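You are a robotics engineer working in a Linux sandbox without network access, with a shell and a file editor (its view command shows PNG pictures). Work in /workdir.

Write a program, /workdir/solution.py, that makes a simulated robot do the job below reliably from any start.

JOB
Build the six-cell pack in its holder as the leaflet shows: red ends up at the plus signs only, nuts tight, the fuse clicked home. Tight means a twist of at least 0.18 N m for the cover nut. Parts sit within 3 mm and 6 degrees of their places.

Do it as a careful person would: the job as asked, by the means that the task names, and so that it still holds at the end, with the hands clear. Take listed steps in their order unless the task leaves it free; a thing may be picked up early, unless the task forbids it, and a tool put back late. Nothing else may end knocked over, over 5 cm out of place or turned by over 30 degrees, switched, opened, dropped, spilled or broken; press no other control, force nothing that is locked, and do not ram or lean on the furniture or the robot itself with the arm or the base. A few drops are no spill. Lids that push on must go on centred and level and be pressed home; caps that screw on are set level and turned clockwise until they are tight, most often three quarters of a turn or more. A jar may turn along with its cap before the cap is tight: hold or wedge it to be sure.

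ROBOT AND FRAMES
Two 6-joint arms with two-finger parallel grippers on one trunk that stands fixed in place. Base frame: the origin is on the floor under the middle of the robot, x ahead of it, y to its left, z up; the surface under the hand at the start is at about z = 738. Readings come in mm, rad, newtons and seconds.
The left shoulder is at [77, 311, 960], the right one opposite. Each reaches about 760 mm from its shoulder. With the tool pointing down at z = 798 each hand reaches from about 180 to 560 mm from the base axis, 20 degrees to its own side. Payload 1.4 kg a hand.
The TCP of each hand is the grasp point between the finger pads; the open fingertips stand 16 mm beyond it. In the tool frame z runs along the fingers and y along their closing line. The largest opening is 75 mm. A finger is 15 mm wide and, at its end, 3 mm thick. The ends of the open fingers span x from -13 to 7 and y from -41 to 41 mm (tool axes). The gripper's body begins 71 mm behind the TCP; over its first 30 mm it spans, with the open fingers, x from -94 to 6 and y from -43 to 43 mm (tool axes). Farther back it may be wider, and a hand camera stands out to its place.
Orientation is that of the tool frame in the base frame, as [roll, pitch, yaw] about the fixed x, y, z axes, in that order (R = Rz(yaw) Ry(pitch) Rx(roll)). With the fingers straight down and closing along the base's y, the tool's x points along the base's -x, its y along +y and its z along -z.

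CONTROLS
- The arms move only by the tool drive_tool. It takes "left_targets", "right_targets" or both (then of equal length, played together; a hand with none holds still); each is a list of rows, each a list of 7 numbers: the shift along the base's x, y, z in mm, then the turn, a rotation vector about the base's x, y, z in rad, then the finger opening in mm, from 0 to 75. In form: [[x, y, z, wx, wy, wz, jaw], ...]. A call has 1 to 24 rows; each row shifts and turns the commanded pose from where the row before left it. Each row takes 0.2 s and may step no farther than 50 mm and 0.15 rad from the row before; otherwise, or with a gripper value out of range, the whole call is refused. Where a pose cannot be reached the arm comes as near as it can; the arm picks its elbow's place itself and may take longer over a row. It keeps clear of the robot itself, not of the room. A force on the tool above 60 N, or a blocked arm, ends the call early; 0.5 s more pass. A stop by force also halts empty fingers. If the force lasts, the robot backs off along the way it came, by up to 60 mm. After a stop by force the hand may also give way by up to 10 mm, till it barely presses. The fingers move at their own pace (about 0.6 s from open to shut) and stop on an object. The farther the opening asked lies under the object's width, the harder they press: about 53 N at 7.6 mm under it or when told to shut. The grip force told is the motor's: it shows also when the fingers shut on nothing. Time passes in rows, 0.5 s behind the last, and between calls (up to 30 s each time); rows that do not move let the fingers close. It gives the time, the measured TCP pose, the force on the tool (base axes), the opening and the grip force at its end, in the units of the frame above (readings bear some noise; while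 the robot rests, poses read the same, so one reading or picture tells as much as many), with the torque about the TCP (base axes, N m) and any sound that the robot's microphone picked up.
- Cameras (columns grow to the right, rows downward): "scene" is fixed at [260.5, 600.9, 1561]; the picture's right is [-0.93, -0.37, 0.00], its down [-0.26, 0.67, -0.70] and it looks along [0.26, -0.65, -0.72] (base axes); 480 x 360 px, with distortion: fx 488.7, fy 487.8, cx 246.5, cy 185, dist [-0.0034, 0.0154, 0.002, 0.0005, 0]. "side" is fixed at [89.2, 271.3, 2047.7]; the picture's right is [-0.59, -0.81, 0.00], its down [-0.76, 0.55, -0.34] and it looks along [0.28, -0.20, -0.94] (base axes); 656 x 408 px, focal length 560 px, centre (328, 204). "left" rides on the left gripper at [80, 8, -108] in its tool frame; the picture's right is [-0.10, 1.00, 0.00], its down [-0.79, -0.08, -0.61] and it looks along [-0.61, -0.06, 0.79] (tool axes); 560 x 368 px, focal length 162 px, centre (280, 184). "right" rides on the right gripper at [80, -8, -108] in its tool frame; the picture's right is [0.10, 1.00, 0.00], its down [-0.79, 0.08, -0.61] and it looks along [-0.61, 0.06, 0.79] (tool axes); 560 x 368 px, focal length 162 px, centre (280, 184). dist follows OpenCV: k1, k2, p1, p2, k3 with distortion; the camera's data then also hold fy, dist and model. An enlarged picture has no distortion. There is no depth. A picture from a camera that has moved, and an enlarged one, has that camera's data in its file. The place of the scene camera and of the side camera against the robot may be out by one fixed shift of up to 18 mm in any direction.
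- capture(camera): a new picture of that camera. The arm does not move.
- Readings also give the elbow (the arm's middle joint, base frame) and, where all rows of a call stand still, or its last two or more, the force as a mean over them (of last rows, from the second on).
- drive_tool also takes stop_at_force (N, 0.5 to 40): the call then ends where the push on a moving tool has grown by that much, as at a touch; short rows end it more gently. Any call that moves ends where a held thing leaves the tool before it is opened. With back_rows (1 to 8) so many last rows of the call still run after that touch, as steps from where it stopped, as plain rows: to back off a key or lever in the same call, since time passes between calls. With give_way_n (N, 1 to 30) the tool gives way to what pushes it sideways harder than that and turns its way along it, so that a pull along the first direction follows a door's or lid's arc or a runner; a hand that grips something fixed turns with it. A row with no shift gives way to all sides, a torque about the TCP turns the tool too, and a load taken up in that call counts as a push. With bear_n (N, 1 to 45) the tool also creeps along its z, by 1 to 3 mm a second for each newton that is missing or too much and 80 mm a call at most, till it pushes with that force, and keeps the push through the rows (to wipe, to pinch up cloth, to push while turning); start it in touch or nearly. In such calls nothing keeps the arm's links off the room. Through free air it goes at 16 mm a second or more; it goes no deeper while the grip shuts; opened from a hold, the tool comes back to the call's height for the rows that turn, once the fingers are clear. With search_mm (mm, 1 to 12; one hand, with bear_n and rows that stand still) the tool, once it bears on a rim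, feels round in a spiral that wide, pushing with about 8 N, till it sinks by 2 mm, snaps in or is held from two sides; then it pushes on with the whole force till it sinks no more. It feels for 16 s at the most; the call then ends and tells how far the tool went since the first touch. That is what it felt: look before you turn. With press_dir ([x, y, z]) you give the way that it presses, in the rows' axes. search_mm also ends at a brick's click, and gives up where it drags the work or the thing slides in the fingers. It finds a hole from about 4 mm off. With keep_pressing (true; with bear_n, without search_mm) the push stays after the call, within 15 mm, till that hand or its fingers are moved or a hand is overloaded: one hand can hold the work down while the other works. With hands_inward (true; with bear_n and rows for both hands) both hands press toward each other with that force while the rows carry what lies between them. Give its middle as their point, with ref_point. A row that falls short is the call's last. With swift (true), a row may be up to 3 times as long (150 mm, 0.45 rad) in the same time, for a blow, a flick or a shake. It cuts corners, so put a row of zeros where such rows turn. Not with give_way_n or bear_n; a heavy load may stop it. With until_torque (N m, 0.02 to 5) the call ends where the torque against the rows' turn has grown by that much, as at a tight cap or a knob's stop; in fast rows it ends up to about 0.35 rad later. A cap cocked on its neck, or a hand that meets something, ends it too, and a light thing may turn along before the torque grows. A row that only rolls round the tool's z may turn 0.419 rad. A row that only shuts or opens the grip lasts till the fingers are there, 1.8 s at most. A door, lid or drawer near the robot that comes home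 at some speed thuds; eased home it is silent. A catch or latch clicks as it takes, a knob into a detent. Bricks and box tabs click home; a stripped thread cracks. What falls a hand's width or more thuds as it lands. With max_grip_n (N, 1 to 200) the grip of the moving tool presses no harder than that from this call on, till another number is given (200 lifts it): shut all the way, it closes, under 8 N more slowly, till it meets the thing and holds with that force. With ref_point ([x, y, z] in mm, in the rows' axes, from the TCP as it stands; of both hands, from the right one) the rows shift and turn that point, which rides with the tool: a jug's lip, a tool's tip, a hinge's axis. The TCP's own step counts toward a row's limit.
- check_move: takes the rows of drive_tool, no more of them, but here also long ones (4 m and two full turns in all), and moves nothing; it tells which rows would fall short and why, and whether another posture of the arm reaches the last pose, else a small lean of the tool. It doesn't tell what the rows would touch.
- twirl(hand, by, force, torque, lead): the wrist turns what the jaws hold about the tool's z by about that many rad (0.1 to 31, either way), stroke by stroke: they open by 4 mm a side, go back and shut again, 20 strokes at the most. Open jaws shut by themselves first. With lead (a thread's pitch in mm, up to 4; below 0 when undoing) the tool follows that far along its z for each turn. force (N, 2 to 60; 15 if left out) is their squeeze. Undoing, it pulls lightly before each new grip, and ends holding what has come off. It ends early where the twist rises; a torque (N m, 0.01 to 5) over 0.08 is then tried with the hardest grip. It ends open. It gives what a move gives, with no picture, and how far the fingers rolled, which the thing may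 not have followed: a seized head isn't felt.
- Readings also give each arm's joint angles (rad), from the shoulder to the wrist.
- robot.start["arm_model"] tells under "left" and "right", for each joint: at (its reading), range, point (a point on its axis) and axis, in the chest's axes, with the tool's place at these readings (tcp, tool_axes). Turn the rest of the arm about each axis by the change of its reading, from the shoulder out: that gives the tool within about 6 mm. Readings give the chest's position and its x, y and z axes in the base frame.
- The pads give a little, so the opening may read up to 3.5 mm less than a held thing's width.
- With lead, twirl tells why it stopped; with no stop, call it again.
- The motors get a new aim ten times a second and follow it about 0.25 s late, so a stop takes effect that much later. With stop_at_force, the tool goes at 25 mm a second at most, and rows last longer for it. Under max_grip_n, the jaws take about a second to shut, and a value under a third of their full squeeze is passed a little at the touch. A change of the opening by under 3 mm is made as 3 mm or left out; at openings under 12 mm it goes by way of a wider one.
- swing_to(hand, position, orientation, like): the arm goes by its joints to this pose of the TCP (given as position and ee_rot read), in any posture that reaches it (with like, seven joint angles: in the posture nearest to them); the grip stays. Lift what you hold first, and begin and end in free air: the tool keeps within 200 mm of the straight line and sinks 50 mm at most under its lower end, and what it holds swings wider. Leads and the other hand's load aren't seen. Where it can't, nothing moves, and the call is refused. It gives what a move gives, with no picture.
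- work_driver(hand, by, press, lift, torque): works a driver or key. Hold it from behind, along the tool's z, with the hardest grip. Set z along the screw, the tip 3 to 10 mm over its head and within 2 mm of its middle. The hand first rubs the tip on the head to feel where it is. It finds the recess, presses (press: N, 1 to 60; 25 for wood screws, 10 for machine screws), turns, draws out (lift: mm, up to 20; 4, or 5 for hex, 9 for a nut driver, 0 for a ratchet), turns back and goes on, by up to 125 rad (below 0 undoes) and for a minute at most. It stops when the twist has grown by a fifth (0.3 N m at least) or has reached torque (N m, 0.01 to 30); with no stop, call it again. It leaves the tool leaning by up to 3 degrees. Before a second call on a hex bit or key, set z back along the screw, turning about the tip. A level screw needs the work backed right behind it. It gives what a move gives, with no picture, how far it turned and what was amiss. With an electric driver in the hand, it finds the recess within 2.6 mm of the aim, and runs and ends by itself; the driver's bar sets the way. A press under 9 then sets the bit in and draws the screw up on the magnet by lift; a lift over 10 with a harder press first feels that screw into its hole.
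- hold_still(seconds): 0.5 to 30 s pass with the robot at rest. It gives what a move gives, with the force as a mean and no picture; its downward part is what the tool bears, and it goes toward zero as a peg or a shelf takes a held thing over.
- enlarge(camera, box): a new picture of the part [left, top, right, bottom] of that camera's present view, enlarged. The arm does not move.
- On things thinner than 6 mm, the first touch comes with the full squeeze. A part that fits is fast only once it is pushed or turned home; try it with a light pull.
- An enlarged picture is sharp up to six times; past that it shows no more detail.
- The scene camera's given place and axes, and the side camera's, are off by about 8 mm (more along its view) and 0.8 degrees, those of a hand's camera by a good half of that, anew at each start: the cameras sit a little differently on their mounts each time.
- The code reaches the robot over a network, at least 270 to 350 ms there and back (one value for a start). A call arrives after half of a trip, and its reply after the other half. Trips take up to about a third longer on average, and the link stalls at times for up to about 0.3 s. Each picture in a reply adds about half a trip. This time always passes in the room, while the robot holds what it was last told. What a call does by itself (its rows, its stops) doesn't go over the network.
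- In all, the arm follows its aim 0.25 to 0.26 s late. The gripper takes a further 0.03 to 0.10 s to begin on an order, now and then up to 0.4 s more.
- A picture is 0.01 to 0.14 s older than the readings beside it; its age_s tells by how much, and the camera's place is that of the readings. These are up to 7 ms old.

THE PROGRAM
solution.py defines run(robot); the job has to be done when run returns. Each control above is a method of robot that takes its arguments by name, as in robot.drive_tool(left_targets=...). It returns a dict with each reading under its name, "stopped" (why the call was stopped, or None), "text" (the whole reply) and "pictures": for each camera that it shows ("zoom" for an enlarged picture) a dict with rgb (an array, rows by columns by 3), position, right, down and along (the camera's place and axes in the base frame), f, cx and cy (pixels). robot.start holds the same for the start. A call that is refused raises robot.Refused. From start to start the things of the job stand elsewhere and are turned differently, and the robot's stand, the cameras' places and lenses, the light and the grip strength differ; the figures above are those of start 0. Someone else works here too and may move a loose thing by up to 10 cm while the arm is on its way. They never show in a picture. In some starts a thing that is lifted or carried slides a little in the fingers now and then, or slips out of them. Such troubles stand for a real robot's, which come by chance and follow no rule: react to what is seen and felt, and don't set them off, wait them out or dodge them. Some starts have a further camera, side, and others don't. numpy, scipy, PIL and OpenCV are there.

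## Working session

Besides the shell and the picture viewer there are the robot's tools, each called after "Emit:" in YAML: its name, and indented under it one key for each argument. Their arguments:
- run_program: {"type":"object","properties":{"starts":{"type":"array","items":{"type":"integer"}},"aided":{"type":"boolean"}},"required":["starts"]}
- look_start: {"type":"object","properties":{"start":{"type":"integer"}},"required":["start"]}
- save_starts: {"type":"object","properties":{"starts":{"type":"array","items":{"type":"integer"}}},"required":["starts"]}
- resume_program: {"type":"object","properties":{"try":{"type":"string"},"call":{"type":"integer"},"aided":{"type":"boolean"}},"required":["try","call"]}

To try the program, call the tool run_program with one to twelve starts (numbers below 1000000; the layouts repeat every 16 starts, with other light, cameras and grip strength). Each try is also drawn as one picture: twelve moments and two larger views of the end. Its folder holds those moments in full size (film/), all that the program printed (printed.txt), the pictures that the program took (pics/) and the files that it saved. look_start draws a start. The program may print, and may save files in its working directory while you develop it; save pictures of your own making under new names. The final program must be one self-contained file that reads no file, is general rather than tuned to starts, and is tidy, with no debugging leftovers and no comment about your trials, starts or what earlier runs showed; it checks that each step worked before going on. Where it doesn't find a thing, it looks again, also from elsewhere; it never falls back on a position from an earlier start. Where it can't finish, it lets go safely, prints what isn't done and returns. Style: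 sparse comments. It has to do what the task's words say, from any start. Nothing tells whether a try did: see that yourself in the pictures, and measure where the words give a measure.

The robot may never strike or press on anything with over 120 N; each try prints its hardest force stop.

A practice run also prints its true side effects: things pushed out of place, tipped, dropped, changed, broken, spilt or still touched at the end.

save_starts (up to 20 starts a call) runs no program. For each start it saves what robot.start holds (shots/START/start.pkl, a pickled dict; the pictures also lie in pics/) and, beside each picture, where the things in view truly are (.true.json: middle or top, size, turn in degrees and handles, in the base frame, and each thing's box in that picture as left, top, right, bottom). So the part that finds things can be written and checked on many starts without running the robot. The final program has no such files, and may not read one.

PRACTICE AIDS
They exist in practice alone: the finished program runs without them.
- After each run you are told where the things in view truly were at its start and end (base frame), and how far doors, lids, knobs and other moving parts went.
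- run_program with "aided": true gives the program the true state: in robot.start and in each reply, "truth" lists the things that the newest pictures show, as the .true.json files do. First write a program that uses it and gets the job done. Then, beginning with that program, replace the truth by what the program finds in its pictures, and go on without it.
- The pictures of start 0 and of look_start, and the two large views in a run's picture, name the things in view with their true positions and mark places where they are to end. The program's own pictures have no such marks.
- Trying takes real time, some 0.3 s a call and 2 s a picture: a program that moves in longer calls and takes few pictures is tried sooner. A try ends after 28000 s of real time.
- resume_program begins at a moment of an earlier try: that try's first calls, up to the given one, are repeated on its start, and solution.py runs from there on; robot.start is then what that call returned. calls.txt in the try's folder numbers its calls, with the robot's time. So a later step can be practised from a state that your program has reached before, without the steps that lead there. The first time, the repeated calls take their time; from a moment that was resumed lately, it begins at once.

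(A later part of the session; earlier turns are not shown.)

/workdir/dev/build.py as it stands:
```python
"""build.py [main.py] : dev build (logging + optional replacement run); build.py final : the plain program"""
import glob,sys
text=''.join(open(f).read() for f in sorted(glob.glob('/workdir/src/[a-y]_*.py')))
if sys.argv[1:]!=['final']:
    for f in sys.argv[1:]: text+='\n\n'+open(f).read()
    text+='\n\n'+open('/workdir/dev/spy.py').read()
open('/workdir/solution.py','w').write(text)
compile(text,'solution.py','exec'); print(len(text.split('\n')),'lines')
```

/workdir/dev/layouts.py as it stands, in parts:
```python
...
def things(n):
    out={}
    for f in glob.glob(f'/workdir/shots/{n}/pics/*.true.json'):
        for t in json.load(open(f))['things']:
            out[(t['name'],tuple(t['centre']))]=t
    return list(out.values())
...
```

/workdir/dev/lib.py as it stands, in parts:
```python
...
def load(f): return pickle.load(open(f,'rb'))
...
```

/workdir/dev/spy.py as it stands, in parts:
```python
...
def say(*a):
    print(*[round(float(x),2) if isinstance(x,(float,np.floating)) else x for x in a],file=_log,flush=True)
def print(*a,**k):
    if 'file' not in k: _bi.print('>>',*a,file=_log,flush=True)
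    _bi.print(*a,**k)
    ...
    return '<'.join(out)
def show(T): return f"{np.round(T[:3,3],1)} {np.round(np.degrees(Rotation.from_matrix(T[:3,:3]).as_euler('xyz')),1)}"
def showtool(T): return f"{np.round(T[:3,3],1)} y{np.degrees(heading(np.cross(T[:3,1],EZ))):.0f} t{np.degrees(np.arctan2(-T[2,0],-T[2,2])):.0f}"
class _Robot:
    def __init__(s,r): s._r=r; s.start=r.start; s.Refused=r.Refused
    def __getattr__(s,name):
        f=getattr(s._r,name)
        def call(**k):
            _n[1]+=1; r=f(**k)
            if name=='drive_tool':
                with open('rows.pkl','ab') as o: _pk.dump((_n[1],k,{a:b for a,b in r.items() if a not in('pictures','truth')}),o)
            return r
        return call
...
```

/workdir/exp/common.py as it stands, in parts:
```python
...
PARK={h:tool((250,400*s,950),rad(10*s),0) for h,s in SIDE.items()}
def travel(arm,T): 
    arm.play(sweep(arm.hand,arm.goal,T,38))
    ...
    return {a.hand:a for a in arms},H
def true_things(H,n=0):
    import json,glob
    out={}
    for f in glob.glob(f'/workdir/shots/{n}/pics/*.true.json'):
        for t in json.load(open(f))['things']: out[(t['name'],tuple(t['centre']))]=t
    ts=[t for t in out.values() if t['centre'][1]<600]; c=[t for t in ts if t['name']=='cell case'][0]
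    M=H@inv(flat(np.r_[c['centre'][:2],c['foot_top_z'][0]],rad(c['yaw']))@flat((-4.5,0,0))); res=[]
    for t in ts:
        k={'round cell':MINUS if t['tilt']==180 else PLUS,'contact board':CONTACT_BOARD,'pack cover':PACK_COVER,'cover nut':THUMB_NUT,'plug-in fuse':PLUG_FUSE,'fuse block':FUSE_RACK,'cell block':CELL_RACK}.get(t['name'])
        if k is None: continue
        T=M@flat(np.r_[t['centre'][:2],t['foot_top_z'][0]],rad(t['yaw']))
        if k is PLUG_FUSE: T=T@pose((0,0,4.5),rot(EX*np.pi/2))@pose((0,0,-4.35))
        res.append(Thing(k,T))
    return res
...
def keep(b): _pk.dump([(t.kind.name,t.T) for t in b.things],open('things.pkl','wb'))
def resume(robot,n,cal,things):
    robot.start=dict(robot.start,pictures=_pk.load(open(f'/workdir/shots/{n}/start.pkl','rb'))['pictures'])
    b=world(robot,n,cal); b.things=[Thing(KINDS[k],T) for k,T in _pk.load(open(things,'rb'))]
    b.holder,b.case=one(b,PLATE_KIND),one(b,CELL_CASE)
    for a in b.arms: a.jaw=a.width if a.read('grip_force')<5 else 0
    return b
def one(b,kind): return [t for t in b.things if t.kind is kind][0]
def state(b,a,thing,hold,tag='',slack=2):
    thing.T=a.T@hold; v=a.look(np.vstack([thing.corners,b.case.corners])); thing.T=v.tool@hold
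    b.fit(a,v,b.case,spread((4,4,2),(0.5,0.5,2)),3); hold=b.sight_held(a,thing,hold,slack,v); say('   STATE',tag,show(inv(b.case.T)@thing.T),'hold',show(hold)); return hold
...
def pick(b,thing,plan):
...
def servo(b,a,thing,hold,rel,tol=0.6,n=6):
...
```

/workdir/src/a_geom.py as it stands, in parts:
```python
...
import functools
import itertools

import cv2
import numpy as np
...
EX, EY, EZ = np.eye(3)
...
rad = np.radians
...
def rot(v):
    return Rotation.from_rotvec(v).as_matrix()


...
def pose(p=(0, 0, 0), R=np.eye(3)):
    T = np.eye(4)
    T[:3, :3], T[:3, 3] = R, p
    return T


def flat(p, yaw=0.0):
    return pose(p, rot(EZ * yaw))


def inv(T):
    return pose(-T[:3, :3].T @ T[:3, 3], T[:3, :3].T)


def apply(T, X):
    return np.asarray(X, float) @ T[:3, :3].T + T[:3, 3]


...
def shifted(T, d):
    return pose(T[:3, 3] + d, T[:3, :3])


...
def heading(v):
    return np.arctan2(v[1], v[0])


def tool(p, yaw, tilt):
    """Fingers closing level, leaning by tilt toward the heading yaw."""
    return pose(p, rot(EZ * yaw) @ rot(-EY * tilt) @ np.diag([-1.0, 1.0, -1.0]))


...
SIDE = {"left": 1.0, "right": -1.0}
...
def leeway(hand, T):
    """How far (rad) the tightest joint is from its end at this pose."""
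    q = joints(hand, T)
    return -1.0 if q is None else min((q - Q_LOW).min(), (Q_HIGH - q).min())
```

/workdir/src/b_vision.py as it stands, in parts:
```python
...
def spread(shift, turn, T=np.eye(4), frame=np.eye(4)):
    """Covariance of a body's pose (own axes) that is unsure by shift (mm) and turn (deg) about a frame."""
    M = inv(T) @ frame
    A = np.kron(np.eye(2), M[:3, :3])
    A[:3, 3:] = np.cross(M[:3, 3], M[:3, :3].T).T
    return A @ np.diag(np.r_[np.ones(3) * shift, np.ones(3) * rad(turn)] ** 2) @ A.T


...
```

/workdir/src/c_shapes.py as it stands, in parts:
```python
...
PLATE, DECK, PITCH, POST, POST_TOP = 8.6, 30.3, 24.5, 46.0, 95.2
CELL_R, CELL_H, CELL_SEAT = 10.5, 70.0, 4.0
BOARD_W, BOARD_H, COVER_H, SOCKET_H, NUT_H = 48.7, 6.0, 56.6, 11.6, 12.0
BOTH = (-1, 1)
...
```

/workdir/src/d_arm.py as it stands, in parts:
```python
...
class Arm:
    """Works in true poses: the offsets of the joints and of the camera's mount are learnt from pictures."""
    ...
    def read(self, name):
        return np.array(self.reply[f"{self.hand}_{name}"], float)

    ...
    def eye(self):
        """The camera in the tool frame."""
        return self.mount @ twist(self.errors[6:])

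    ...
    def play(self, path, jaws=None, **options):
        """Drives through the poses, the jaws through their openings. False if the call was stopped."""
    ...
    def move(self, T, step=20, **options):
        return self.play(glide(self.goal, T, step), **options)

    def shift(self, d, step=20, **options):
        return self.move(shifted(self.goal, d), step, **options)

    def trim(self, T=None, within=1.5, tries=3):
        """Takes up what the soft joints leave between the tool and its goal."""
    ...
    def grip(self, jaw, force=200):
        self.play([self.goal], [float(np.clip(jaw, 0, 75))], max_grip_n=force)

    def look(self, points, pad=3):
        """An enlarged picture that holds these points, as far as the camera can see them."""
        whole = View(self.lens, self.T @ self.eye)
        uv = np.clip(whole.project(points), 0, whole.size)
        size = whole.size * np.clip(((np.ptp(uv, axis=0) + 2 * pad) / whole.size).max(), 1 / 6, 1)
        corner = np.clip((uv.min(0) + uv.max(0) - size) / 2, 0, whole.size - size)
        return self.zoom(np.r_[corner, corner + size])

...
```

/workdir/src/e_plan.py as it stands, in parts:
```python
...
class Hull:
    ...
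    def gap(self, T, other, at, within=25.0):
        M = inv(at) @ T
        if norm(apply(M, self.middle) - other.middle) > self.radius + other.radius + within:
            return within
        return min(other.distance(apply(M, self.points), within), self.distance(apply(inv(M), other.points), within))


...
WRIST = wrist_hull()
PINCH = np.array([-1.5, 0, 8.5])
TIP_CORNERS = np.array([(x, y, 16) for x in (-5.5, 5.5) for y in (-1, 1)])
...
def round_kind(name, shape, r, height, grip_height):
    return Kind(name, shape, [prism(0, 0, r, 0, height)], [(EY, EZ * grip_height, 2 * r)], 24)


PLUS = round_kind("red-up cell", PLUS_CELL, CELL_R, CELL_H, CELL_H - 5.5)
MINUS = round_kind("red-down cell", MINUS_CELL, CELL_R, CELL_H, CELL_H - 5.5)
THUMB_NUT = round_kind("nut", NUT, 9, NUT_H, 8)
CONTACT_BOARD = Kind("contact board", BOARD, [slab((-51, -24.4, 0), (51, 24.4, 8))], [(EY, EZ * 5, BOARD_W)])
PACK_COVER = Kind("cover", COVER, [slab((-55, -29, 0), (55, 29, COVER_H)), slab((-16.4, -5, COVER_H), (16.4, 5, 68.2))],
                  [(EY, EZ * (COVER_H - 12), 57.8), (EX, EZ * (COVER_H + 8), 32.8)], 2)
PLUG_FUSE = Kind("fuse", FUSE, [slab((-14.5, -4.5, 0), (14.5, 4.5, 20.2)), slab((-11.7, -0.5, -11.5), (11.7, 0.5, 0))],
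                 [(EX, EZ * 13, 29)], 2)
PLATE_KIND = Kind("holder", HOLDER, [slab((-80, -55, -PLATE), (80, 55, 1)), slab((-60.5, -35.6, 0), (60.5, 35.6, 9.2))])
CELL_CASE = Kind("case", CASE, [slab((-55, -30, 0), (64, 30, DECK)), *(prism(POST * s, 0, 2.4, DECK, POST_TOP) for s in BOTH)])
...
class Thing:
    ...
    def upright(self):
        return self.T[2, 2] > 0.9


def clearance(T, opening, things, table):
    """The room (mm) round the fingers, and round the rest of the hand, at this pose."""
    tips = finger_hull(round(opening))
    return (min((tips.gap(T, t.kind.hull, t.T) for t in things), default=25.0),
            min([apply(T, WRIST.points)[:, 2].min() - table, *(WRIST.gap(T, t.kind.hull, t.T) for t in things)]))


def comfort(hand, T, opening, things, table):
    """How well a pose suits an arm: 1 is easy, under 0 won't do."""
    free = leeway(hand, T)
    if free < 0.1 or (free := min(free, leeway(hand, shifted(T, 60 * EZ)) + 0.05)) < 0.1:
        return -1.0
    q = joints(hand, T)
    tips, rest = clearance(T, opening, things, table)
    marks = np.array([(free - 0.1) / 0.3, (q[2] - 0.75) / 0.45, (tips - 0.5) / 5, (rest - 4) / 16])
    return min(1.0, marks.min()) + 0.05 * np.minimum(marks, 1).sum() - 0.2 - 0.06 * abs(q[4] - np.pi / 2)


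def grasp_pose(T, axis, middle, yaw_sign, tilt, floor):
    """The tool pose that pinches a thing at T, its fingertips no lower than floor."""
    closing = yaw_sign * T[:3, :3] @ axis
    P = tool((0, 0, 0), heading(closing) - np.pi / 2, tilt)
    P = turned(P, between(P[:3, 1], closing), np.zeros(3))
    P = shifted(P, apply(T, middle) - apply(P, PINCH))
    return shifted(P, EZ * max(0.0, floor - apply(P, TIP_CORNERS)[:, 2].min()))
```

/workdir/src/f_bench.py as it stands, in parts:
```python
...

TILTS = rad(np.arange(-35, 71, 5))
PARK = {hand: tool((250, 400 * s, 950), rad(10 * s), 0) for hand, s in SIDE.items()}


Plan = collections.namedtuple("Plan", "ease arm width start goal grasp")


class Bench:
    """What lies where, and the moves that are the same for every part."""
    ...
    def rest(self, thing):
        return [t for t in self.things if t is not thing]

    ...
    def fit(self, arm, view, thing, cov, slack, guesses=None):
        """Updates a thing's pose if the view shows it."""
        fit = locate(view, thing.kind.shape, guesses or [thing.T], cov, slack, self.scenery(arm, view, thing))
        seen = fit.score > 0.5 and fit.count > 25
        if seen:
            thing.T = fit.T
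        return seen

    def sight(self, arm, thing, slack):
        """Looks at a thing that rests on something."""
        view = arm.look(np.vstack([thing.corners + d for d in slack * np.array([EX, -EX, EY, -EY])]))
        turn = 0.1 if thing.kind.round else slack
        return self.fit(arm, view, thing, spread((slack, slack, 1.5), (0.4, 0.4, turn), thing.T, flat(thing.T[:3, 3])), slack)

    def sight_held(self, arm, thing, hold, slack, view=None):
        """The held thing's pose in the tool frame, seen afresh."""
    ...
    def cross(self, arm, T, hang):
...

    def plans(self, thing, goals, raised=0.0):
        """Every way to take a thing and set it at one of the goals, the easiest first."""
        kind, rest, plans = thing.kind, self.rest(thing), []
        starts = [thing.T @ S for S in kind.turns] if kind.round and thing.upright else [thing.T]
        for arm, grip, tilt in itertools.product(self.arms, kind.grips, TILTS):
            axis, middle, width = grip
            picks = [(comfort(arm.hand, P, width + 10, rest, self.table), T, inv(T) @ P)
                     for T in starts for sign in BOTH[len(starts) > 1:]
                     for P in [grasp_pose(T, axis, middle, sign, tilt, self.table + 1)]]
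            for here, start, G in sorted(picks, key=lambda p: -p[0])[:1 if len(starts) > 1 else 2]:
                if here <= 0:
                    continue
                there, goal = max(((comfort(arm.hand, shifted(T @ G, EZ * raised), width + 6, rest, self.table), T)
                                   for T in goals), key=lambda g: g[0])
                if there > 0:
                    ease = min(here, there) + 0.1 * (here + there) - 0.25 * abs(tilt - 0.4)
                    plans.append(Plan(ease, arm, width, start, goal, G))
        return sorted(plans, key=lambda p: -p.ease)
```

```bash
cd /workdir; python - <<'E'
s=open('src/e_plan.py').read()
old=s[s.index('def grasp_pose('):]
new='''def grasps(kind, face):
    """(width, tool pose in the thing's frame) for each way to pinch a thing that rests like face."""
    for (axis, middle, width), sign, tilt in itertools.product(kind.grips, BOTH, TILTS):
        if sign > 0 or not kind.round or face[2, 2] < 0.9:
            P = tool((0, 0, 0), heading(sign * face[:3, :3] @ axis) - np.pi / 2, tilt)
            P = shifted(P, apply(face, middle) - apply(P, PINCH))
            yield width, inv(face) @ shifted(P, EZ * max(0.0, 1 - apply(P, TIP_CORNERS)[:, 2].min()))
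'''
s=s.replace(old,new)
s=s.replace('''PINCH = np.array''','''TILTS = rad(np.arange(-35, 71, 5))
PINCH = np.array''')
s=s.replace('''        return self.T[2, 2] > 0.9
''','''        return self.T[2, 2] > 0.9

    @property
    def face(self):
        """Its pose at the origin when it rests level on the same face as now."""
        if self.upright:
            return np.eye(4)
        return pose(EZ * self.kind.hull.points[:, 1].max().clip(0, CELL_R), rot(EX * np.sign(self.T[2, 1]) * np.pi / 2))
''')
s=s.replace('''    return min(1.0, marks.min()) + 0.05 * np.minimum(marks, 1).sum() - 0.2 - 0.06 * abs(q[4] - np.pi / 2)
''','''    if marks.min() < 0:
        return -1.0
    return 0.3 + min(1.0, marks.min()) + 0.05 * np.minimum(marks, 1).sum() - 0.08 * (abs(q[4] - np.pi / 2) + abs(T[2, 0] + 0.4))
''')
open('src/e_plan.py','w').write(s)
s=open('src/f_bench.py').read()
s=s.replace("TILTS = rad(np.arange(-35, 71, 5))\n","")
old=s[s.index('    def plans(self'):]
new='''    def ease(self, thing, arm, width, T):
        return comfort(arm.hand, T, width + 8, self.rest(thing), self.table)

    def endings(self, thing, goals, raised=0.0):
        """Every grasp with which an arm can set the thing at one of the goals."""
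        plans = [max((Plan(self.ease(thing, arm, width, shifted(T @ G, EZ * raised)), arm, width, None, T, G) for T in goals),
                     key=EASE) for arm in self.arms for width, G in grasps(thing.kind, thing.face)]
        return [p for p in plans if p.ease > 0]

    def join(self, thing, endings, starts):
        """The best of these grasps for a thing that lies at one of the starts, or None."""
        best = None
        for plan in sorted(endings, key=EASE, reverse=True):
            if best and plan.ease + 0.2 * (plan.ease + 1.5) < best.ease:
                break
            for T in starts:
                here = self.ease(thing, plan.arm, plan.width, T @ plan.grasp)
                ease = min(here, plan.ease) + 0.2 * (here + plan.ease)
                if here > 0 and (best is None or ease > best.ease):
                    best = plan._replace(ease=ease, start=T)
        return best

    def starts(self, thing):
        return [thing.T @ S for S in thing.kind.turns] if thing.kind.round and thing.upright else [thing.T]

    def stopover(self, thing, endings):
        """A plan that sets the thing down where one of the endings can take it up again, or None."""
        spots = [flat((x, y, self.table), yaw) @ thing.face for x in range(290, 500, 50) for y in range(-300, 301, 60)
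                 for yaw in rad(np.arange(0, 360, 30))]
        spots = [T for T in spots if all(thing.kind.hull.gap(T, t.kind.hull, t.T, 31) > 30 for t in self.rest(thing))]
        onward = sorted(filter(None, (self.join(thing, endings, [T]) for T in spots)), key=EASE, reverse=True)
        takings, best = self.endings(thing, self.starts(thing)), None
        for second in onward[:80]:
            first = self.join(thing, takings, [second.start])
            if first and (best is None or min(first.ease, second.ease) > best.ease + 0.02):
                best = first._replace(ease=min(first.ease, second.ease), start=first.goal, goal=first.start)
        return best
'''
s=s.replace(old,new).replace('"ease arm width start goal grasp")\n','"ease arm width start goal grasp")\nEASE = operator.attrgetter("ease")\n')
open('src/f_bench.py','w').write(s)
s=open('src/a_geom.py').read(); s=s.replace('import itertools\n','import itertools\nimport operator\n'); open('src/a_geom.py','w').write(s)
s=open('exp/common.py').read()
s=s.replace("        if k is PLUG_FUSE: T=T@pose((0,0,4.5),rot(EX*np.pi/2))@pose((0,0,-4.35))\n","""        if k is PLUG_FUSE: T=M@flat(t['centre'],rad(t['yaw']))@pose(R=rot(EX*rad(t['tilt'])))@pose((0,0,-4.35))
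        if k is PLUS and t['tilt']==90: T=M@flat(t['centre'],rad(t['yaw']))@pose(R=rot(EZ*np.pi/2)@rot(EX*np.pi/2))@pose((0,0,-35))
""")
s=s.replace("def true_things(H,n=0):","def true_things(H,n=0,hook=None):").replace("    M=H@inv(flat(np.r_[c","    if hook: H=hook(flat(np.r_[c['centre'][:2],c['foot_top_z'][0]],rad(c['yaw']))@flat((-4.5,0,0)))\n    M=H@inv(flat(np.r_[c")
open('exp/common.py','w').write(s)
E
cat > dev/feas.py <<'E'
from lib import *
import pickle as _pk
exec(open('/workdir/exp/common.py').read()); src=open('/workdir/dev/spy.py').read(); exec(src[src.index('def show('):src.index('class _Robot')])
class R: start=load('/workdir/shots/0/start.pkl')
def txt(p): return 'NONE' if p is None else f"{p.arm.hand[0]} {p.ease:.2f} w{p.width:.0f} {showtool(p.start@p.grasp)} -> {showtool(p.goal@p.grasp)}"
for n in map(int,sys.argv[1:]):
    b=Bench(R); Hs=[]
    b.things=true_things(None,n,lambda H:(Hs.append(H),H)[1]); H=Hs[0]; b.table=H[2,3]-PLATE; b.things+=[Thing(PLATE_KIND,H),Thing(CELL_CASE,H)]; done=[]
    print('LAYOUT',n,H[:3,3])
    for kind,p in [(PLUS,(0,12.25,4)),(PLUS,(-24.5,-12.25,4)),(PLUS,(24.5,-12.25,4)),(MINUS,(-24.5,12.25,4)),(MINUS,(24.5,12.25,4)),(MINUS,(0,-12.25,4)),(CONTACT_BOARD,(0,0,74.4)),(PACK_COVER,(0,0,DECK)),(THUMB_NUT,(46,0,87)),(THUMB_NUT,(-46,0,87)),(PLUG_FUSE,(0,0,98.5))]:
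        t0=time.time(); goals=[H@pose(p)@S for S in kind.turns]; c=[t for t in b.things if t.kind is kind and t not in done]
        E={id(t):b.endings(t,goals,16 if kind in(PLUS,MINUS) else 0) for t in c}
        opts=[(b.join(t,E[id(t)],b.starts(t)),t) for t in c]; plan,t=max(opts,key=lambda o:o[0].ease if o[0] else -1); s=txt(plan)
        if plan is None or plan.ease<0.7:
            st=b.stopover(t,E[id(t)]); s+=' | via '+txt(st)
            if st: t.T=st.goal; s+=' | '+txt(b.join(t,E[id(t)],b.starts(t)))
        print(' ',kind.name[:8],s,'%.0fs'%(time.time()-t0)); t.T=goals[0]; done.append(t)
E
cd dev; python feas.py 0 2 9 14 | sed 's/\.[0-9] / /g; s/\. / /g; s/  */ /g'
```

```text
LAYOUT 0 [530.55 -75.53 747 ]
 red-up c r 2.08 w21 [352 86 809.1] y58 t30 -> [537 -79 822.1] y23 t30 1s
 red-up c r 2.05 w21 [422 173 813.4] y60 t45 -> [514 -52 820.4] y23 t45 1s
 red-up c l 2.03 w21 [630 13 806.1] y-37 t55 -> [509 -93 819.1] y-37 t55 0s
 red-down l 1.66 w21 [527 180 813.4] y-15 t45 -> [541 -47 820.4] y-52 t45 1s
 red-down r 1.65 w21 [456 174 812.8] y45 t50 -> [ 533 -105 819.8] y38 t50 1s
 red-down l 1.67 w21 [563 180 813.4] y-15 t45 -> [514 -68 820.4] y-52 t45 0s
 contact NONE | via l 2.01 w49 [294 -80 755.9] y-0 t15 -> [291 63 756.3] y-120 t15 | r 2.01 w49 [286 54 755.2] y60 t40 -> [529 -82 838.2] y83 t40 1s
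 cover r 1.37 w33 [ 564 -235 809.7] y-4 t25 -> [525 -74 849 ] y-7 t25 0s
 nut r 0.97 w18 [423 -83 755.6] y-2 t30 -> [ 519 -123 851.6] y23 t30 1s
 nut r 0.96 w18 [ 456 -164 755.3] y36 t35 -> [530 -32 851.3] y23 t35 0s
 fuse r 1.58 w29 [390 -20 756.2] y149 t-10 -> [517 -73 858.5] y-7 t80 0s
LAYOUT 2 [506.47 25.48 742 ]
 red-up c l 2.08 w21 [362 342 804.1] y4 t30 -> [514 27 817.1] y-36 t30 1s
 red-up c r 2.08 w21 [282 226 803.6] y68 t35 -> [492 47 816.6] y39 t35 1s
 red-up c l 1.29 w21 [337 291 752.3] y-20 t5 -> [483 1 810.5] y-37 t34 0s
 red-down l 1.69 w21 [575 224 809.6] y-11 t35 -> [517 53 816.6] y-51 t35 1s
 red-down r 1.46 w21 [468 239 805.7] y34 t65 -> [509 -5 812.7] y39 t65 1s
 red-down l 1.70 w21 [540 231 809.6] y-11 t35 -> [490 31 816.6] y-51 t35 0s
 contact r 1.56 w49 [ 381 -226 750.3] y-75 t35 -> [505 19 833.7] y84 t35 0s
 cover r 1.29 w33 [ 614 -260 799.8] y-8 t65 -> [498 26 839.1] y-6 t65 0s
 nut r 0.98 w18 [315 32 750.8] y52 t25 -> [497 -23 846.8] y39 t25 1s
 nut r 0.96 w18 [ 461 -122 750.3] y30 t35 -> [506 67 846.3] y39 t35 0s
 fuse l 1.65 w29 [260 80 751.2] y-77 t-10 -> [493 26 853.5] y-6 t80 0s
LAYOUT 9 [ 548.39 -135.52 741 ]
 red-up c r 2.08 w21 [465 71 809.1] y43 t30 -> [ 555 -138 816.1] y25 t30 1s
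 red-up c r 2.08 w21 [405 108 803.1] y44 t30 -> [ 533 -112 816.1] y25 t30 0s
 red-up c l 2.03 w21 [542 141 799.5] y-23 t60 -> [ 527 -154 812.5] y-35 t60 0s
 red-down l 1.64 w21 [605 72 806.8] y-17 t50 -> [ 557 -106 813.8] y-50 t50 1s
 red-down r 1.65 w21 [535 67 807.4] y43 t45 -> [ 553 -165 814.4] y40 t45 1s
 red-down l 1.65 w21 [641 70 806.8] y-17 t50 -> [ 531 -128 813.8] y-50 t50 0s
 contact r 1.85 w49 [ 351 -175 748.8] y-7 t40 -> [ 547 -142 832.2] y85 t40 0s
 cover NONE | via l 0.55 w58 [657 -55 779.6] y-49 t60 -> [294 67 780 ] y-120 t60 | r 1.91 w58 [286 54 782.5] y60 t40 -> [ 547 -142 821.4] y85 t40 1s
 nut r 0.99 w18 [ 542 -356 749.8] y-13 t25 -> [ 539 -182 845.8] y10 t25 1s
 nut r 0.95 w18 [ 581 -277 748.8] y64 t40 -> [546 -92 844.8] y25 t40 0s
 fuse r 1.35 w29 [333 -55 749.3] y160 t-25 -> [ 535 -134 854.7] y-5 t65 0s
LAYOUT 14 [568.69 38.49 752 ]
 red-up c l 2.06 w21 [374 254 813 ] y-14 t40 -> [575 42 826 ] y-26 t40 0s
 red-up c r 2.04 w21 [328 285 811.1] y72 t55 -> [548 57 824.1] y34 t55 0s
 red-up c l 2.07 w21 [529 321 813 ] y8 t40 -> [552 16 826 ] y-26 t40 0s
 red-down l 1.70 w21 [532 256 819.6] y-10 t35 -> [574 67 826.6] y-41 t35 1s
 red-down l 1.42 w21 [602 266 815.7] y-40 t65 -> [575 18 822.7] y-26 t65 0s
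 red-down l 1.67 w21 [639 265 819.6] y-10 t35 -> [551 41 826.6] y-41 t35 0s
 contact NONE | via l 0.65 w49 [352 132 760.9] y37 t15 -> [286 298 761.3] y30 t15 | l 0.65 w49 [292 301 761 ] y30 t-30 -> [568 41 844 ] y94 t-30 1s
 cover NONE | via NONE 1s
 nut r 0.96 w18 [ 580 -203 759.8] y6 t40 -> [566 -11 855.8] y34 t40 1s
 nut l 0.97 w18 [465 -21 760.6] y-5 t30 -> [560 86 856.6] y-26 t30 0s
 fuse l 1.26 w29 [397 179 765.7] y1 t-18 -> [556 37 862 ] y4 t90 0s
```

```bash
cd /workdir; python - <<'E'
s=open('src/e_plan.py').read()
s=s.replace("[(EY, EZ * grip_height, 2 * r)]","[(EX, EZ * grip_height, 2 * r)]")
s=s.replace("(EX, EZ * (COVER_H + 8), 32.8)]","(EX, EZ * (COVER_H + 8), 32.8), (EY, EZ * (COVER_H + 8), 9.9)]")
s=s.replace('''    if free < 0.1 or (free := min(free, leeway(hand, shifted(T, 60 * EZ)) + 0.05)) < 0.1:''','''    if free < 0.06 or (free := min(free, leeway(hand, shifted(T, 50 * EZ)) + 0.03)) < 0.06:''')
s=s.replace("[(free - 0.1) / 0.3, (q[2] - 0.75) / 0.45,","[(free - 0.06) / 0.3, (q[2] - 0.6) / 0.6,")
open('src/e_plan.py','w').write(s)
E
cat >> exp/common.py <<'E'
def set_down(b,thing,plan,hold):
    a=plan.arm; T=plan.goal@inv(hold)
    b.travel(a,shifted(T,EZ*15),30); a.trim(); a.move(shifted(T,-EZ*2),4); thing.T=plan.goal
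    a.grip(plan.width+14); a.shift(EZ*50,10); b.sight(a,thing,10)
def fetch(b,thing,goals,raised=0):
    E=b.endings(thing,goals,raised); plan=b.join(thing,E,b.starts(thing))
    if plan is None:
        st=b.stopover(thing,E); say('VIA',st.arm.hand,showtool(st.start@st.grasp),showtool(st.goal@st.grasp)); set_down(b,thing,st,pick(b,thing,st))
        plan=b.join(thing,b.endings(thing,goals,raised),b.starts(thing))
    say('PLAN',plan.arm.hand,plan.ease,showtool(plan.start@plan.grasp),showtool(plan.goal@plan.grasp))
    return plan,pick(b,thing,plan)
E
cat > exp/e3.py <<'E'
def run(robot):
    b=resume(robot,0,'/workdir/runs/008_start0/cal.pkl','/workdir/runs/010_start0/things.pkl')
    t=one(b,CONTACT_BOARD); rel=pose((0,0,74.4)); plan,hold=fetch(b,t,[b.case.T@rel]); a=plan.arm
    b.travel(a,shifted(plan.goal@inv(hold),EZ*40),30)
    hold=servo(b,a,t,hold,pose((0,0,106)),2,1)
    hold=servo(b,a,t,hold,pose((0,0,99)),0.7,5); keep(b); _pk.dump(hold,open('hold.pkl','wb')); say('MARK')
    a.shift(-EZ*7,2); hold=state(b,a,t,hold,'down')
    a.play([a.goal]*3,bear_n=4,search_mm=3,press_dir=[0,0,-1]); hold=state(b,a,t,hold,'searched',5)
E
python dev/build.py exp/common.py exp/e3.py
```

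```text
1024 lines
```

Emit:
resume_program:
  try: "010_start0"
  call: 191
  aided: true

```text
start 0: the program ran to its end; ended at 306 s after 14 calls; force stops 0; side effects: cp contacts is still touched; picture: runs/011_start0/film.png
truly, at the start (base frame, mm): round cell middle [355.0, 91.0, 773.0], turned 73.0 degrees; round cell middle [462.0, 180.0, 779.0], turned 180.0 degrees; round cell middle [426.0, 180.0, 779.0], turned 180.0 degrees; round cell middle [534.0, 179.0, 779.0], turned 180.0 degrees; round cell middle [637.0, 9.0, 773.0], turned -22.0 degrees; round cell middle [570.0, 179.0, 779.0], turned 180.0 degrees; contact board middle [298.0, -80.0, 742.0], turned 0.0 degrees; pack cover middle [569.0, -236.0, 772.0], turned 86.0 degrees; cover nut middle [429.0, -84.0, 744.0], turned 43.0 degrees; cover nut middle [461.0, -161.0, 744.0], turned 156.0 degrees; plug-in fuse middle [398.0, -25.0, 743.0], turned -121.0 degrees; cell case middle [530.0, -80.0, 795.0], turned -97.0 degrees; fuse block middle [466.0, 58.0, 747.0], turned -97.0 degrees; cell block middle [480.0, 179.0, 751.0], turned 0.0 degrees
truly, at the end (base frame, mm): round cell middle [542.0, -77.0, 786.0], turned 38.0 degrees; round cell middle [539.0, -101.0, 786.0], turned 170.0 degrees; round cell middle [521.0, -50.0, 786.0], turned 162.0 degrees; round cell middle [545.0, -52.0, 786.0], turned 143.0 degrees; round cell middle [515.0, -99.0, 786.0], turned -21.0 degrees; round cell middle [518.0, -74.0, 786.0], turned 174.0 degrees; contact board middle [528.0, -75.0, 864.0], turned -96.0 degrees; pack cover middle [569.0, -236.0, 772.0], turned 86.0 degrees; cover nut middle [429.0, -84.0, 744.0], turned 43.0 degrees; cover nut middle [461.0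, -161.0, 744.0], turned 156.0 degrees; plug-in fuse middle [398.0, -25.0, 743.0], turned -121.0 degrees; cell case middle [530.0, -80.0, 795.0], turned -97.0 degrees; fuse block middle [466.0, 58.0, 747.0], turned -97.0 degrees; cell block middle [473.0, 179.0, 751.0], turned 0.0 degrees; leaflet middle [851.0, -4.0, 871.0], turned -101.0 degrees
Traceback (most recent call last):
  File "solution.py", line 1020, in run
    try: _run0(_Robot(robot))
         ~~~~~^^^^^^^^^^^^^^^
  File "solution.py", line 958, in run
    hold=servo(b,a,t,hold,pose((0,0,106)),2,1)
  File "solution.py", line 933, in servo
    assert b.fit(a,v,b.case,spread((4,4,2),(0.5,0.5,2)),6 if i==0 else 3)
           ~~~~~^^^^^^^^^^^^^^^^^^^^^^^^^^^^^^^^^^^^^^^^^^^^^^^^^^^^^^^^^
AssertionError
```

```bash
cd /workdir; cut -c1-200 runs/011_start0/log.txt | head -24; cd dev; python see.py 011 3 0.9 $(ls ../runs/011_start0/v/*.png | xargs -n1 basename | sed 's/.png//')
```

```text
PLAN right 0.8 [295.7 -78.6 752.1] y0 t-20 [526.  -74.3 836.2] y-96 t-20
#1 r cross<travel n21 [295.7 -78.6 806.3] y0 t-20 miss[-3.1 -1.9  1. ] F[-5 -2  1] M[ 0.04  0.05 -0.03] w62.9/0 
  @2 fit<sight BOARD s0.93 n738 [289.2 -79.1 737.7] [0.2 0.7 0.4] moved[-4.9 -0.5  3.5] 0.2s
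#3 r pick<fetch n4 [290.9 -79.1 774.8] y0 t-21 miss[-2.7 -2.8  0. ] F[-5 -2  2] M[-0.05 -0.08 -0.02] w62.9/0 
#4 r trim<pick n1 [290.9 -79.1 774.8] y0 t-21 miss[ 1.2  1.9 -0.3] F[ 0  0 -2] M[ 0.01 -0.05  0.01] w62.9/0 
#5 r trim<pick n1 [290.9 -79.1 774.8] y0 t-21 miss[-0.5 -0.8 -0.3] F[1 1 0] M[-0.01 -0.01 -0.03] w62.9/0 
  @6 fit<sight BOARD s0.92 n726 [290.2 -79.6 738.2] [0.2 0.9 0.3] moved[ 1.  -0.5  0.5] 0.1s
#7 r pick<fetch n3 [292.  -79.6 756.1] y0 t-21 miss[ 0.6 -0.7  1. ] F[ 1  2 -2] M[-0.06  0.02  0.07] w62.9/0 
#8 r trim<pick n1 [292.  -79.6 756.1] y0 t-21 miss[-0.4  0.5 -0.5] F[ 1 -1  3] M[-0.08 -0.06  0.  ] w62.9/0 
#9 r grip<pick n1 [292.  -79.6 756.1] y0 t-21 miss[-0.5  0.1 -0.4] F[2 1 0] M[-0.02 -0.02 -0.01] w48.0/53 {'max_grip_n': 200}
#10 r pick<fetch n5 [292.  -79.6 796.1] y0 t-21 miss[ 0.7  1.9 -0.7] F[ 3  2 -2] M[ 0.01 -0.01  0.03] w48.0/53 
  @11 fit<sight_held BOARD s0.82 n561 [290.7 -77.3 777.9] [0.5 0.5 0.5] moved[-0.9  0.6  0. ] 0.1s
hold change [-0.9  0.6  0. ] [ 0.1 -0.1  0.3]
#13 r cross<travel n28 [525.8 -74.9 875.7] y-96 t-20 miss[-1.   0.1 -0.6] F[4 1 2] M[-0.05  0.04  0.01] w48.0/53 
  @14 fit<servo CASE s0.00 n0 [525.5 -73.  743.9] [ -0.4  -0.1 -96.4] moved[0. 0. 0.] 0.0s
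Traceback (most recent call last):
  File "solution.py", line 1020, in run
    try: _run0(_Robot(robot))
         ~~~~~^^^^^^^^^^^^^^^
  File "solution.py", line 958, in run
    hold=servo(b,a,t,hold,pose((0,0,106)),2,1)
  File "solution.py", line 933, in servo
    assert b.fit(a,v,b.case,spread((4,4,2),(0.5,0.5,2)),6 if i==0 else 3)
           ~~~~~^^^^^^^^^^^^^^^^^^^^^^^^^^^^^^^^^^^^^^^^^^^^^^^^^^^^^^^^^
```

View /workdir/out/a.png

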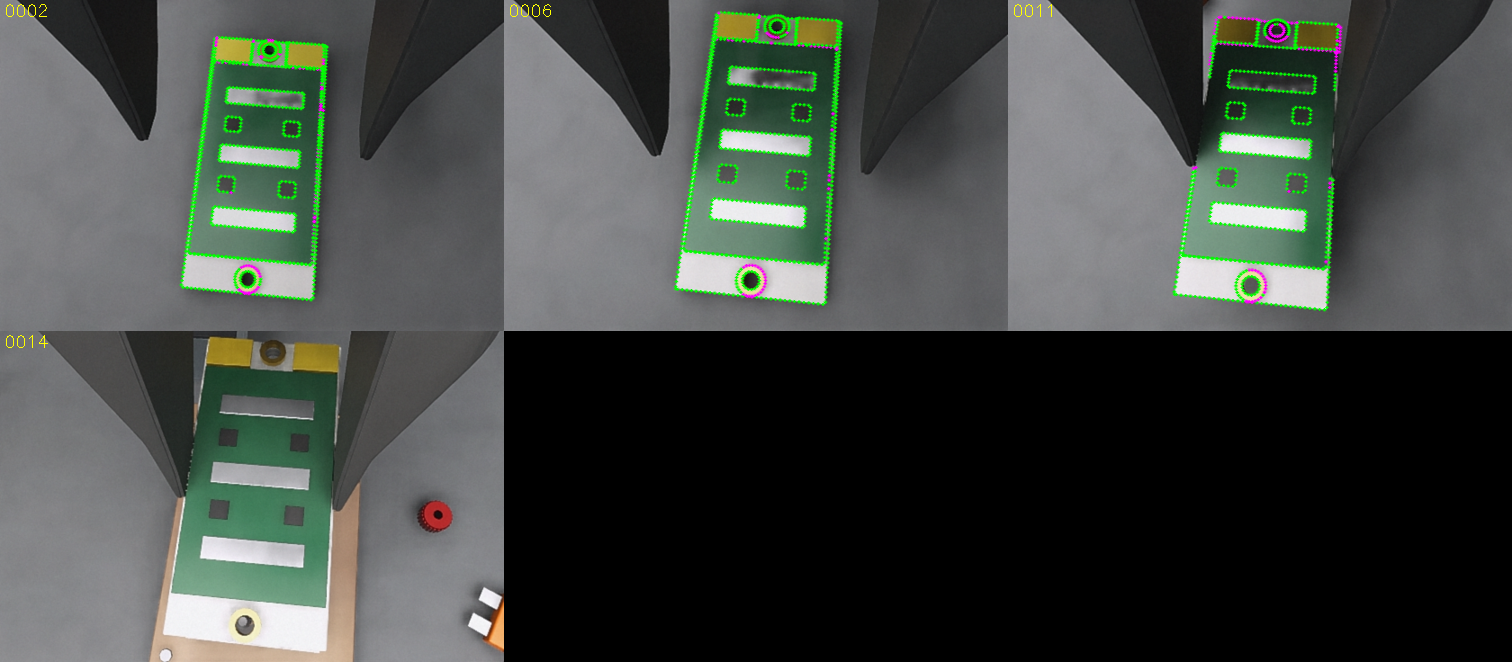

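```bash
cd /workdir; tail -3 runs/011_start0/calls.txt; cat > exp/e3.py <<'E'
def watch(b,worker,X):
    o=[a for a in b.arms if a is not worker][0]; s=SIDE[o.hand]
    T=tool(X+(-130,170*s,90),rad(-20*s),rad(35)); b.cross(o,T,20); return o
def spy_on(b,o,thing,tag,slack=4):
    v=o.look(np.vstack([thing.corners,b.case.corners]),5); C=b.case.T
    rel=inv(C)@thing.T; ok=b.fit(o,v,b.case,spread((4,4,3),(0.5,0.5,1)),8); thing.T=b.case.T@rel
    ok2=b.fit(o,v,thing,spread(slack,3),2*slack); rel=inv(b.case.T)@thing.T; say('   SPY',tag,ok,ok2,show(rel)); b.case.T=C; thing.T=C@rel; return rel
def run(robot):
    b=resume(robot,0,'/workdir/runs/008_start0/cal.pkl','/workdir/runs/010_start0/things.pkl')
    t=one(b,CONTACT_BOARD); a=b.arms[1]; t.T=b.case.T@pose((0,0,114.4)); hold=b.sight_held(a,t,inv(a.T)@t.T,5)
    o=watch(b,a,b.case.T[:3,3]+EZ*90)
    for z in (104,99,99,99):
        t.T=a.T@hold; rel=spy_on(b,o,t,'hover'); d=b.case.T@pose((0,0,z))@inv(t.T); a.goal=a.T; a.move(d@a.T)
    t.T=a.T@hold; rel=spy_on(b,o,t,'hover'); keep(b); _pk.dump(hold,open('hold.pkl','wb')); say('MARK')
    a.shift(-EZ*7,2); t.T=a.T@hold; spy_on(b,o,t,'down')
    a.play([a.goal]*3,bear_n=4,search_mm=3,press_dir=[0,0,-1]); t.T=a.T@hold; spy_on(b,o,t,'searched'); hold=b.sight_held(a,t,hold,4)
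E
python dev/build.py exp/common.py exp/e3.py
```

```text
203 303.6 s drive_tool
204 305.3 s drive_tool
205 305.7 s enlarge
1032 lines
```

Emit:
resume_program:
  try: "011_start0"
  call: 205
  aided: true

```text
start 0: the program ran to its end; ended at 341 s after 16 calls; force stops 0; side effects: cp contacts is still touched; picture: runs/012_start0/film.png
truly, at the start (base frame, mm): round cell middle [355.0, 91.0, 773.0], turned 73.0 degrees; round cell middle [462.0, 180.0, 779.0], turned 180.0 degrees; round cell middle [426.0, 180.0, 779.0], turned 180.0 degrees; round cell middle [534.0, 179.0, 779.0], turned 180.0 degrees; round cell middle [637.0, 9.0, 773.0], turned -22.0 degrees; round cell middle [570.0, 179.0, 779.0], turned 180.0 degrees; contact board middle [298.0, -80.0, 742.0], turned 0.0 degrees; pack cover middle [569.0, -236.0, 772.0], turned 86.0 degrees; cover nut middle [429.0, -84.0, 744.0], turned 43.0 degrees; cover nut middle [461.0, -161.0, 744.0], turned 156.0 degrees; plug-in fuse middle [398.0, -25.0, 743.0], turned -121.0 degrees; cell case middle [530.0, -80.0, 795.0], turned -97.0 degrees; fuse block middle [466.0, 58.0, 747.0], turned -97.0 degrees; cell block middle [480.0, 179.0, 751.0], turned 0.0 degrees
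truly, at the end (base frame, mm): round cell middle [543.0, -76.0, 786.0], turned 38.0 degrees; round cell middle [539.0, -101.0, 786.0], turned 171.0 degrees; round cell middle [521.0, -49.0, 786.0], turned 162.0 degrees; round cell middle [546.0, -52.0, 786.0], turned 143.0 degrees; round cell middle [515.0, -98.0, 786.0], turned -20.0 degrees; round cell middle [518.0, -74.0, 786.0], turned 174.0 degrees; contact board middle [531.0, -72.0, 850.0], turned -96.0 degrees; pack cover middle [569.0, -236.0, 772.0], turned 86.0 degrees; cover nut middle [429.0, -84.0, 744.0], turned 43.0 degrees; cover nut middle [461.0, -161.0, 744.0], turned 156.0 degrees; plug-in fuse middle [398.0, -25.0, 743.0], turned -121.0 degrees; cell case middle [530.0, -79.0, 795.0], turned -97.0 degrees; fuse block middle [466.0, 58.0, 747.0], turned -97.0 degrees; cell block middle [473.0, 179.0, 751.0], turned 0.0 degrees; leaflet middle [851.0, -4.0, 871.0], turned -101.0 degrees
```

```bash
cd /workdir; R=$(ls runs | tail -1); grep -v "fit<" runs/$R/log.txt | cut -c1-420 | head -34; cd dev; python see.py $R 3 0.9 $(ls ../runs/$R/v/*.png | xargs -n1 basename | sed 's/.png//' | tail -6)
```

```text
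#2 l cross<watch n19 [395.5  97.  923.9] y-20 t35 miss[-1.1  1.5 -1.1] F[ 0 -1  1] M[-0.02  0.06  0.02] w29.7/0 
   SPY hover True True [  0.6  -1.8 112.3] [-0.5 -1.   0.3]
#4 r run<run n1 [526.2 -74.5 866.1] y-96 t-20 miss[-0.3 -1.6 -2.1] F[2 0 1] M[-0.04  0.03  0.  ] w48.0/53 
   SPY hover True True [  2.2   0.4 101.5] [-0.2 -0.1 -0.6]
#6 r run<run n1 [525.6 -73.9 861.4] y-96 t-20 miss[-0.3  0.5 -0.5] F[ 1 -1  1] M[-0.04  0.04  0.04] w48.0/53 
   SPY hover True True [ 2.3  2.2 98.1] [0.1 0.1 0.7]
#8 r run<run n1 [523.4 -70.8 861.9] y-97 t-20 miss[-0.6 -0.  -3.6] F[ 6  1 -1] M[-0.05  0.02  0.03] w48.0/53 
   SPY hover True True [-0.9 -1.9 94.9] [-0.1  0.2 -0.1]
#10 r run<run n1 [524.6 -71.9 862.4] y-97 t-20 miss[2.1 0.2 2.6] F[-3  0 -1] M[0.01 0.   0.  ] w48.0/53 
   SPY hover True True [ -2.3   1.2 103.1] [ 0.   0.1 -0.5]
MARK
#12 r run<run n4 [524.6 -71.9 855.4] y-97 t-20 miss[1.4 0.  2.3] F[0 0 1] M[-0.02  0.01 -0.02] w48.0/52 
   SPY down True True [-1.5  0.8 95.1] [ 0.3  0.1 -0.1]
#14 r run<run n3 [524.6 -71.9 855.4] y-97 t-20 miss[ 0.4 -0.9  3.3] F[3 1 6] M[-0.3   0.02  0.05] w48.0/53 {'bear_n': 4, 'search_mm': 3, 'press_dir': [0, 0, -1]} the right tool went since the first touch: [-0.7, 0.0, 3.0]
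   SPY searched True True [-2.8  1.1 98.3] [4.9 3.9 0.8]
calls 16 real 47.2 cpu 2.73
```

View /workdir/out/a.png

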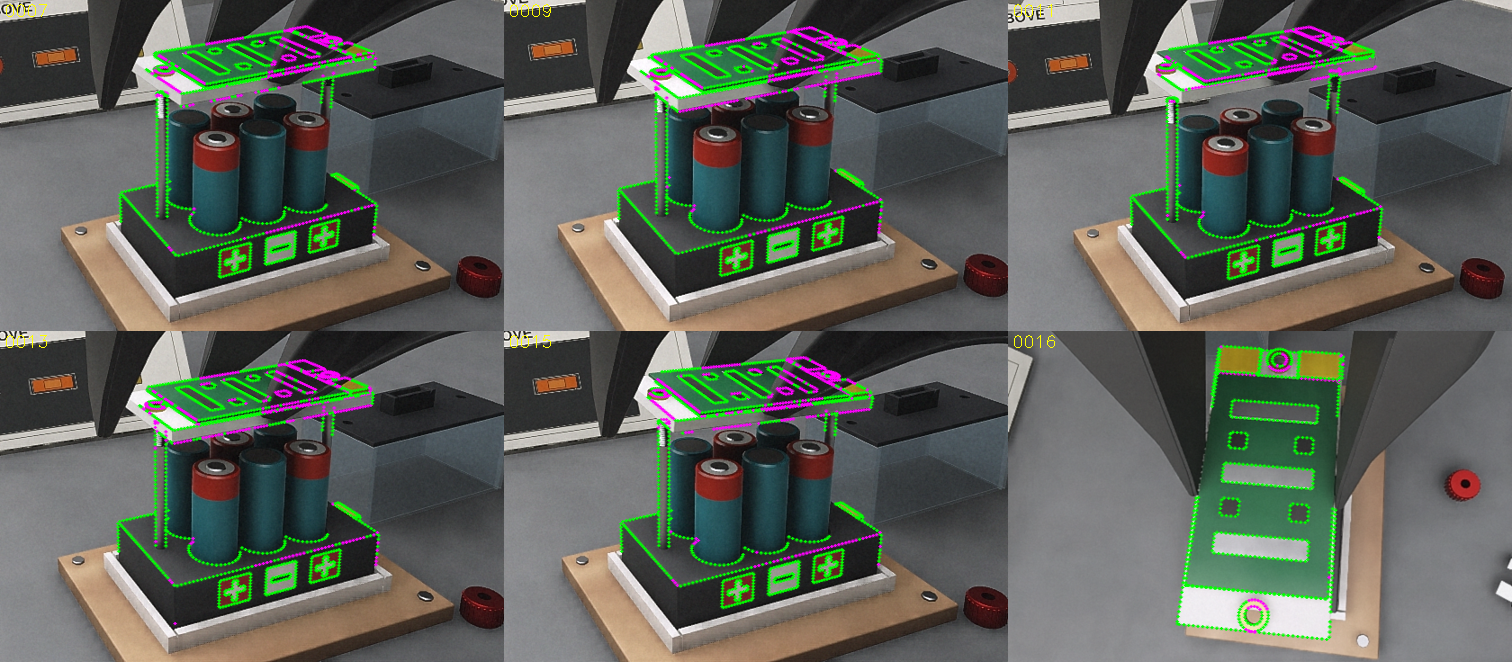

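```bash
cd /workdir; cat > exp/e4.py <<'E'
def run(robot):
    a=Arm(robot,'right'); travel(Arm(robot,'left'),PARK['left']); travel(a,tool((520,-80,860),rad(20),rad(35)))
    def go(rows):
        r=robot.drive_tool(right_targets=[list(map(float,x))+[0,0,0,75] for x in rows]); return np.array(r['right_position'])
    def series(name,rowsets):
        p=go([(0,0,0)]); out=[]
        for rows in rowsets:
            n=go(rows); out.append(n-p-np.sum(rows,0)); p=n
        out=np.array(out); say(name,'sd',out.std(0),'\n',np.cumsum(out,0).T.round(1))
    series('zero',[[(0,0,0)]]*5)
    series('tiny',[[(0.02,0,0)]]*14)
    series('x0.5',[[(0.5,0,0)]]*16)
    series('x-0.5 +still',[[(-0.5,0,0)]+[(0,0,0)]*4]*16)
    series('y0.5',[[(0,0.5,0)]]*16)
    series('z-2',[[(0,0,-2)]]*14)
    series('z+2 slow',[[(0,0,0.25)]*8]*14)
    series('loop',[[(0,0,8),(0,0,-4),(0,0,-4)]]*14)
    series('loop fast',[[(0,0,8),(0,0,-8)]]*14)
E
python dev/build.py exp/common.py exp/e4.py
```

```text
1034 lines
```

Emit:
run_program:
  starts: [0]
  aided: true

```text
start 0: the program ran to its end; ended at 189 s after 134 calls; force stops 0; side effects: none; picture: runs/013_start0/film.png
truly, at the start (base frame, mm): round cell middle [355.0, 91.0, 773.0], turned 73.0 degrees; round cell middle [462.0, 180.0, 779.0], turned 180.0 degrees; round cell middle [426.0, 180.0, 779.0], turned 180.0 degrees; round cell middle [534.0, 179.0, 779.0], turned 180.0 degrees; round cell middle [637.0, 9.0, 773.0], turned -22.0 degrees; round cell middle [570.0, 179.0, 779.0], turned 180.0 degrees; contact board middle [298.0, -80.0, 742.0], turned 0.0 degrees; pack cover middle [569.0, -236.0, 772.0], turned 86.0 degrees; cover nut middle [429.0, -84.0, 744.0], turned 43.0 degrees; cover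 nut middle [461.0, -161.0, 744.0], turned 156.0 degrees; plug-in fuse middle [398.0, -25.0, 743.0], turned -121.0 degrees; cell case middle [530.0, -80.0, 795.0], turned -97.0 degrees; fuse block middle [466.0, 58.0, 747.0], turned -97.0 degrees; cell block middle [480.0, 179.0, 751.0], turned 0.0 degrees
truly, at the end (base frame, mm): round cell middle [355.0, 91.0, 773.0], turned 73.0 degrees; round cell middle [462.0, 180.0, 779.0], turned 180.0 degrees; round cell middle [426.0, 180.0, 779.0], turned 180.0 degrees; round cell middle [534.0, 179.0, 779.0], turned 180.0 degrees; round cell middle [637.0, 9.0, 773.0], turned -22.0 degrees; round cell middle [570.0, 179.0, 779.0], turned 180.0 degrees; contact board middle [298.0, -80.0, 742.0], turned 0.0 degrees; pack cover middle [569.0, -236.0, 772.0], turned 86.0 degrees; cover nut middle [429.0, -84.0, 744.0], turned 43.0 degrees; cover nut middle [461.0, -161.0, 744.0], turned 156.0 degrees; plug-in fuse middle [398.0, -25.0, 743.0], turned -121.0 degrees; cell case middle [529.0, -80.0, 795.0], turned -97.0 degrees; fuse block middle [466.0, 58.0, 747.0], turned -97.0 degrees; cell block middle [480.0, 179.0, 751.0], turned 0.0 degrees; leaflet middle [851.0, -4.0, 871.0], turned -101.0 degrees
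```

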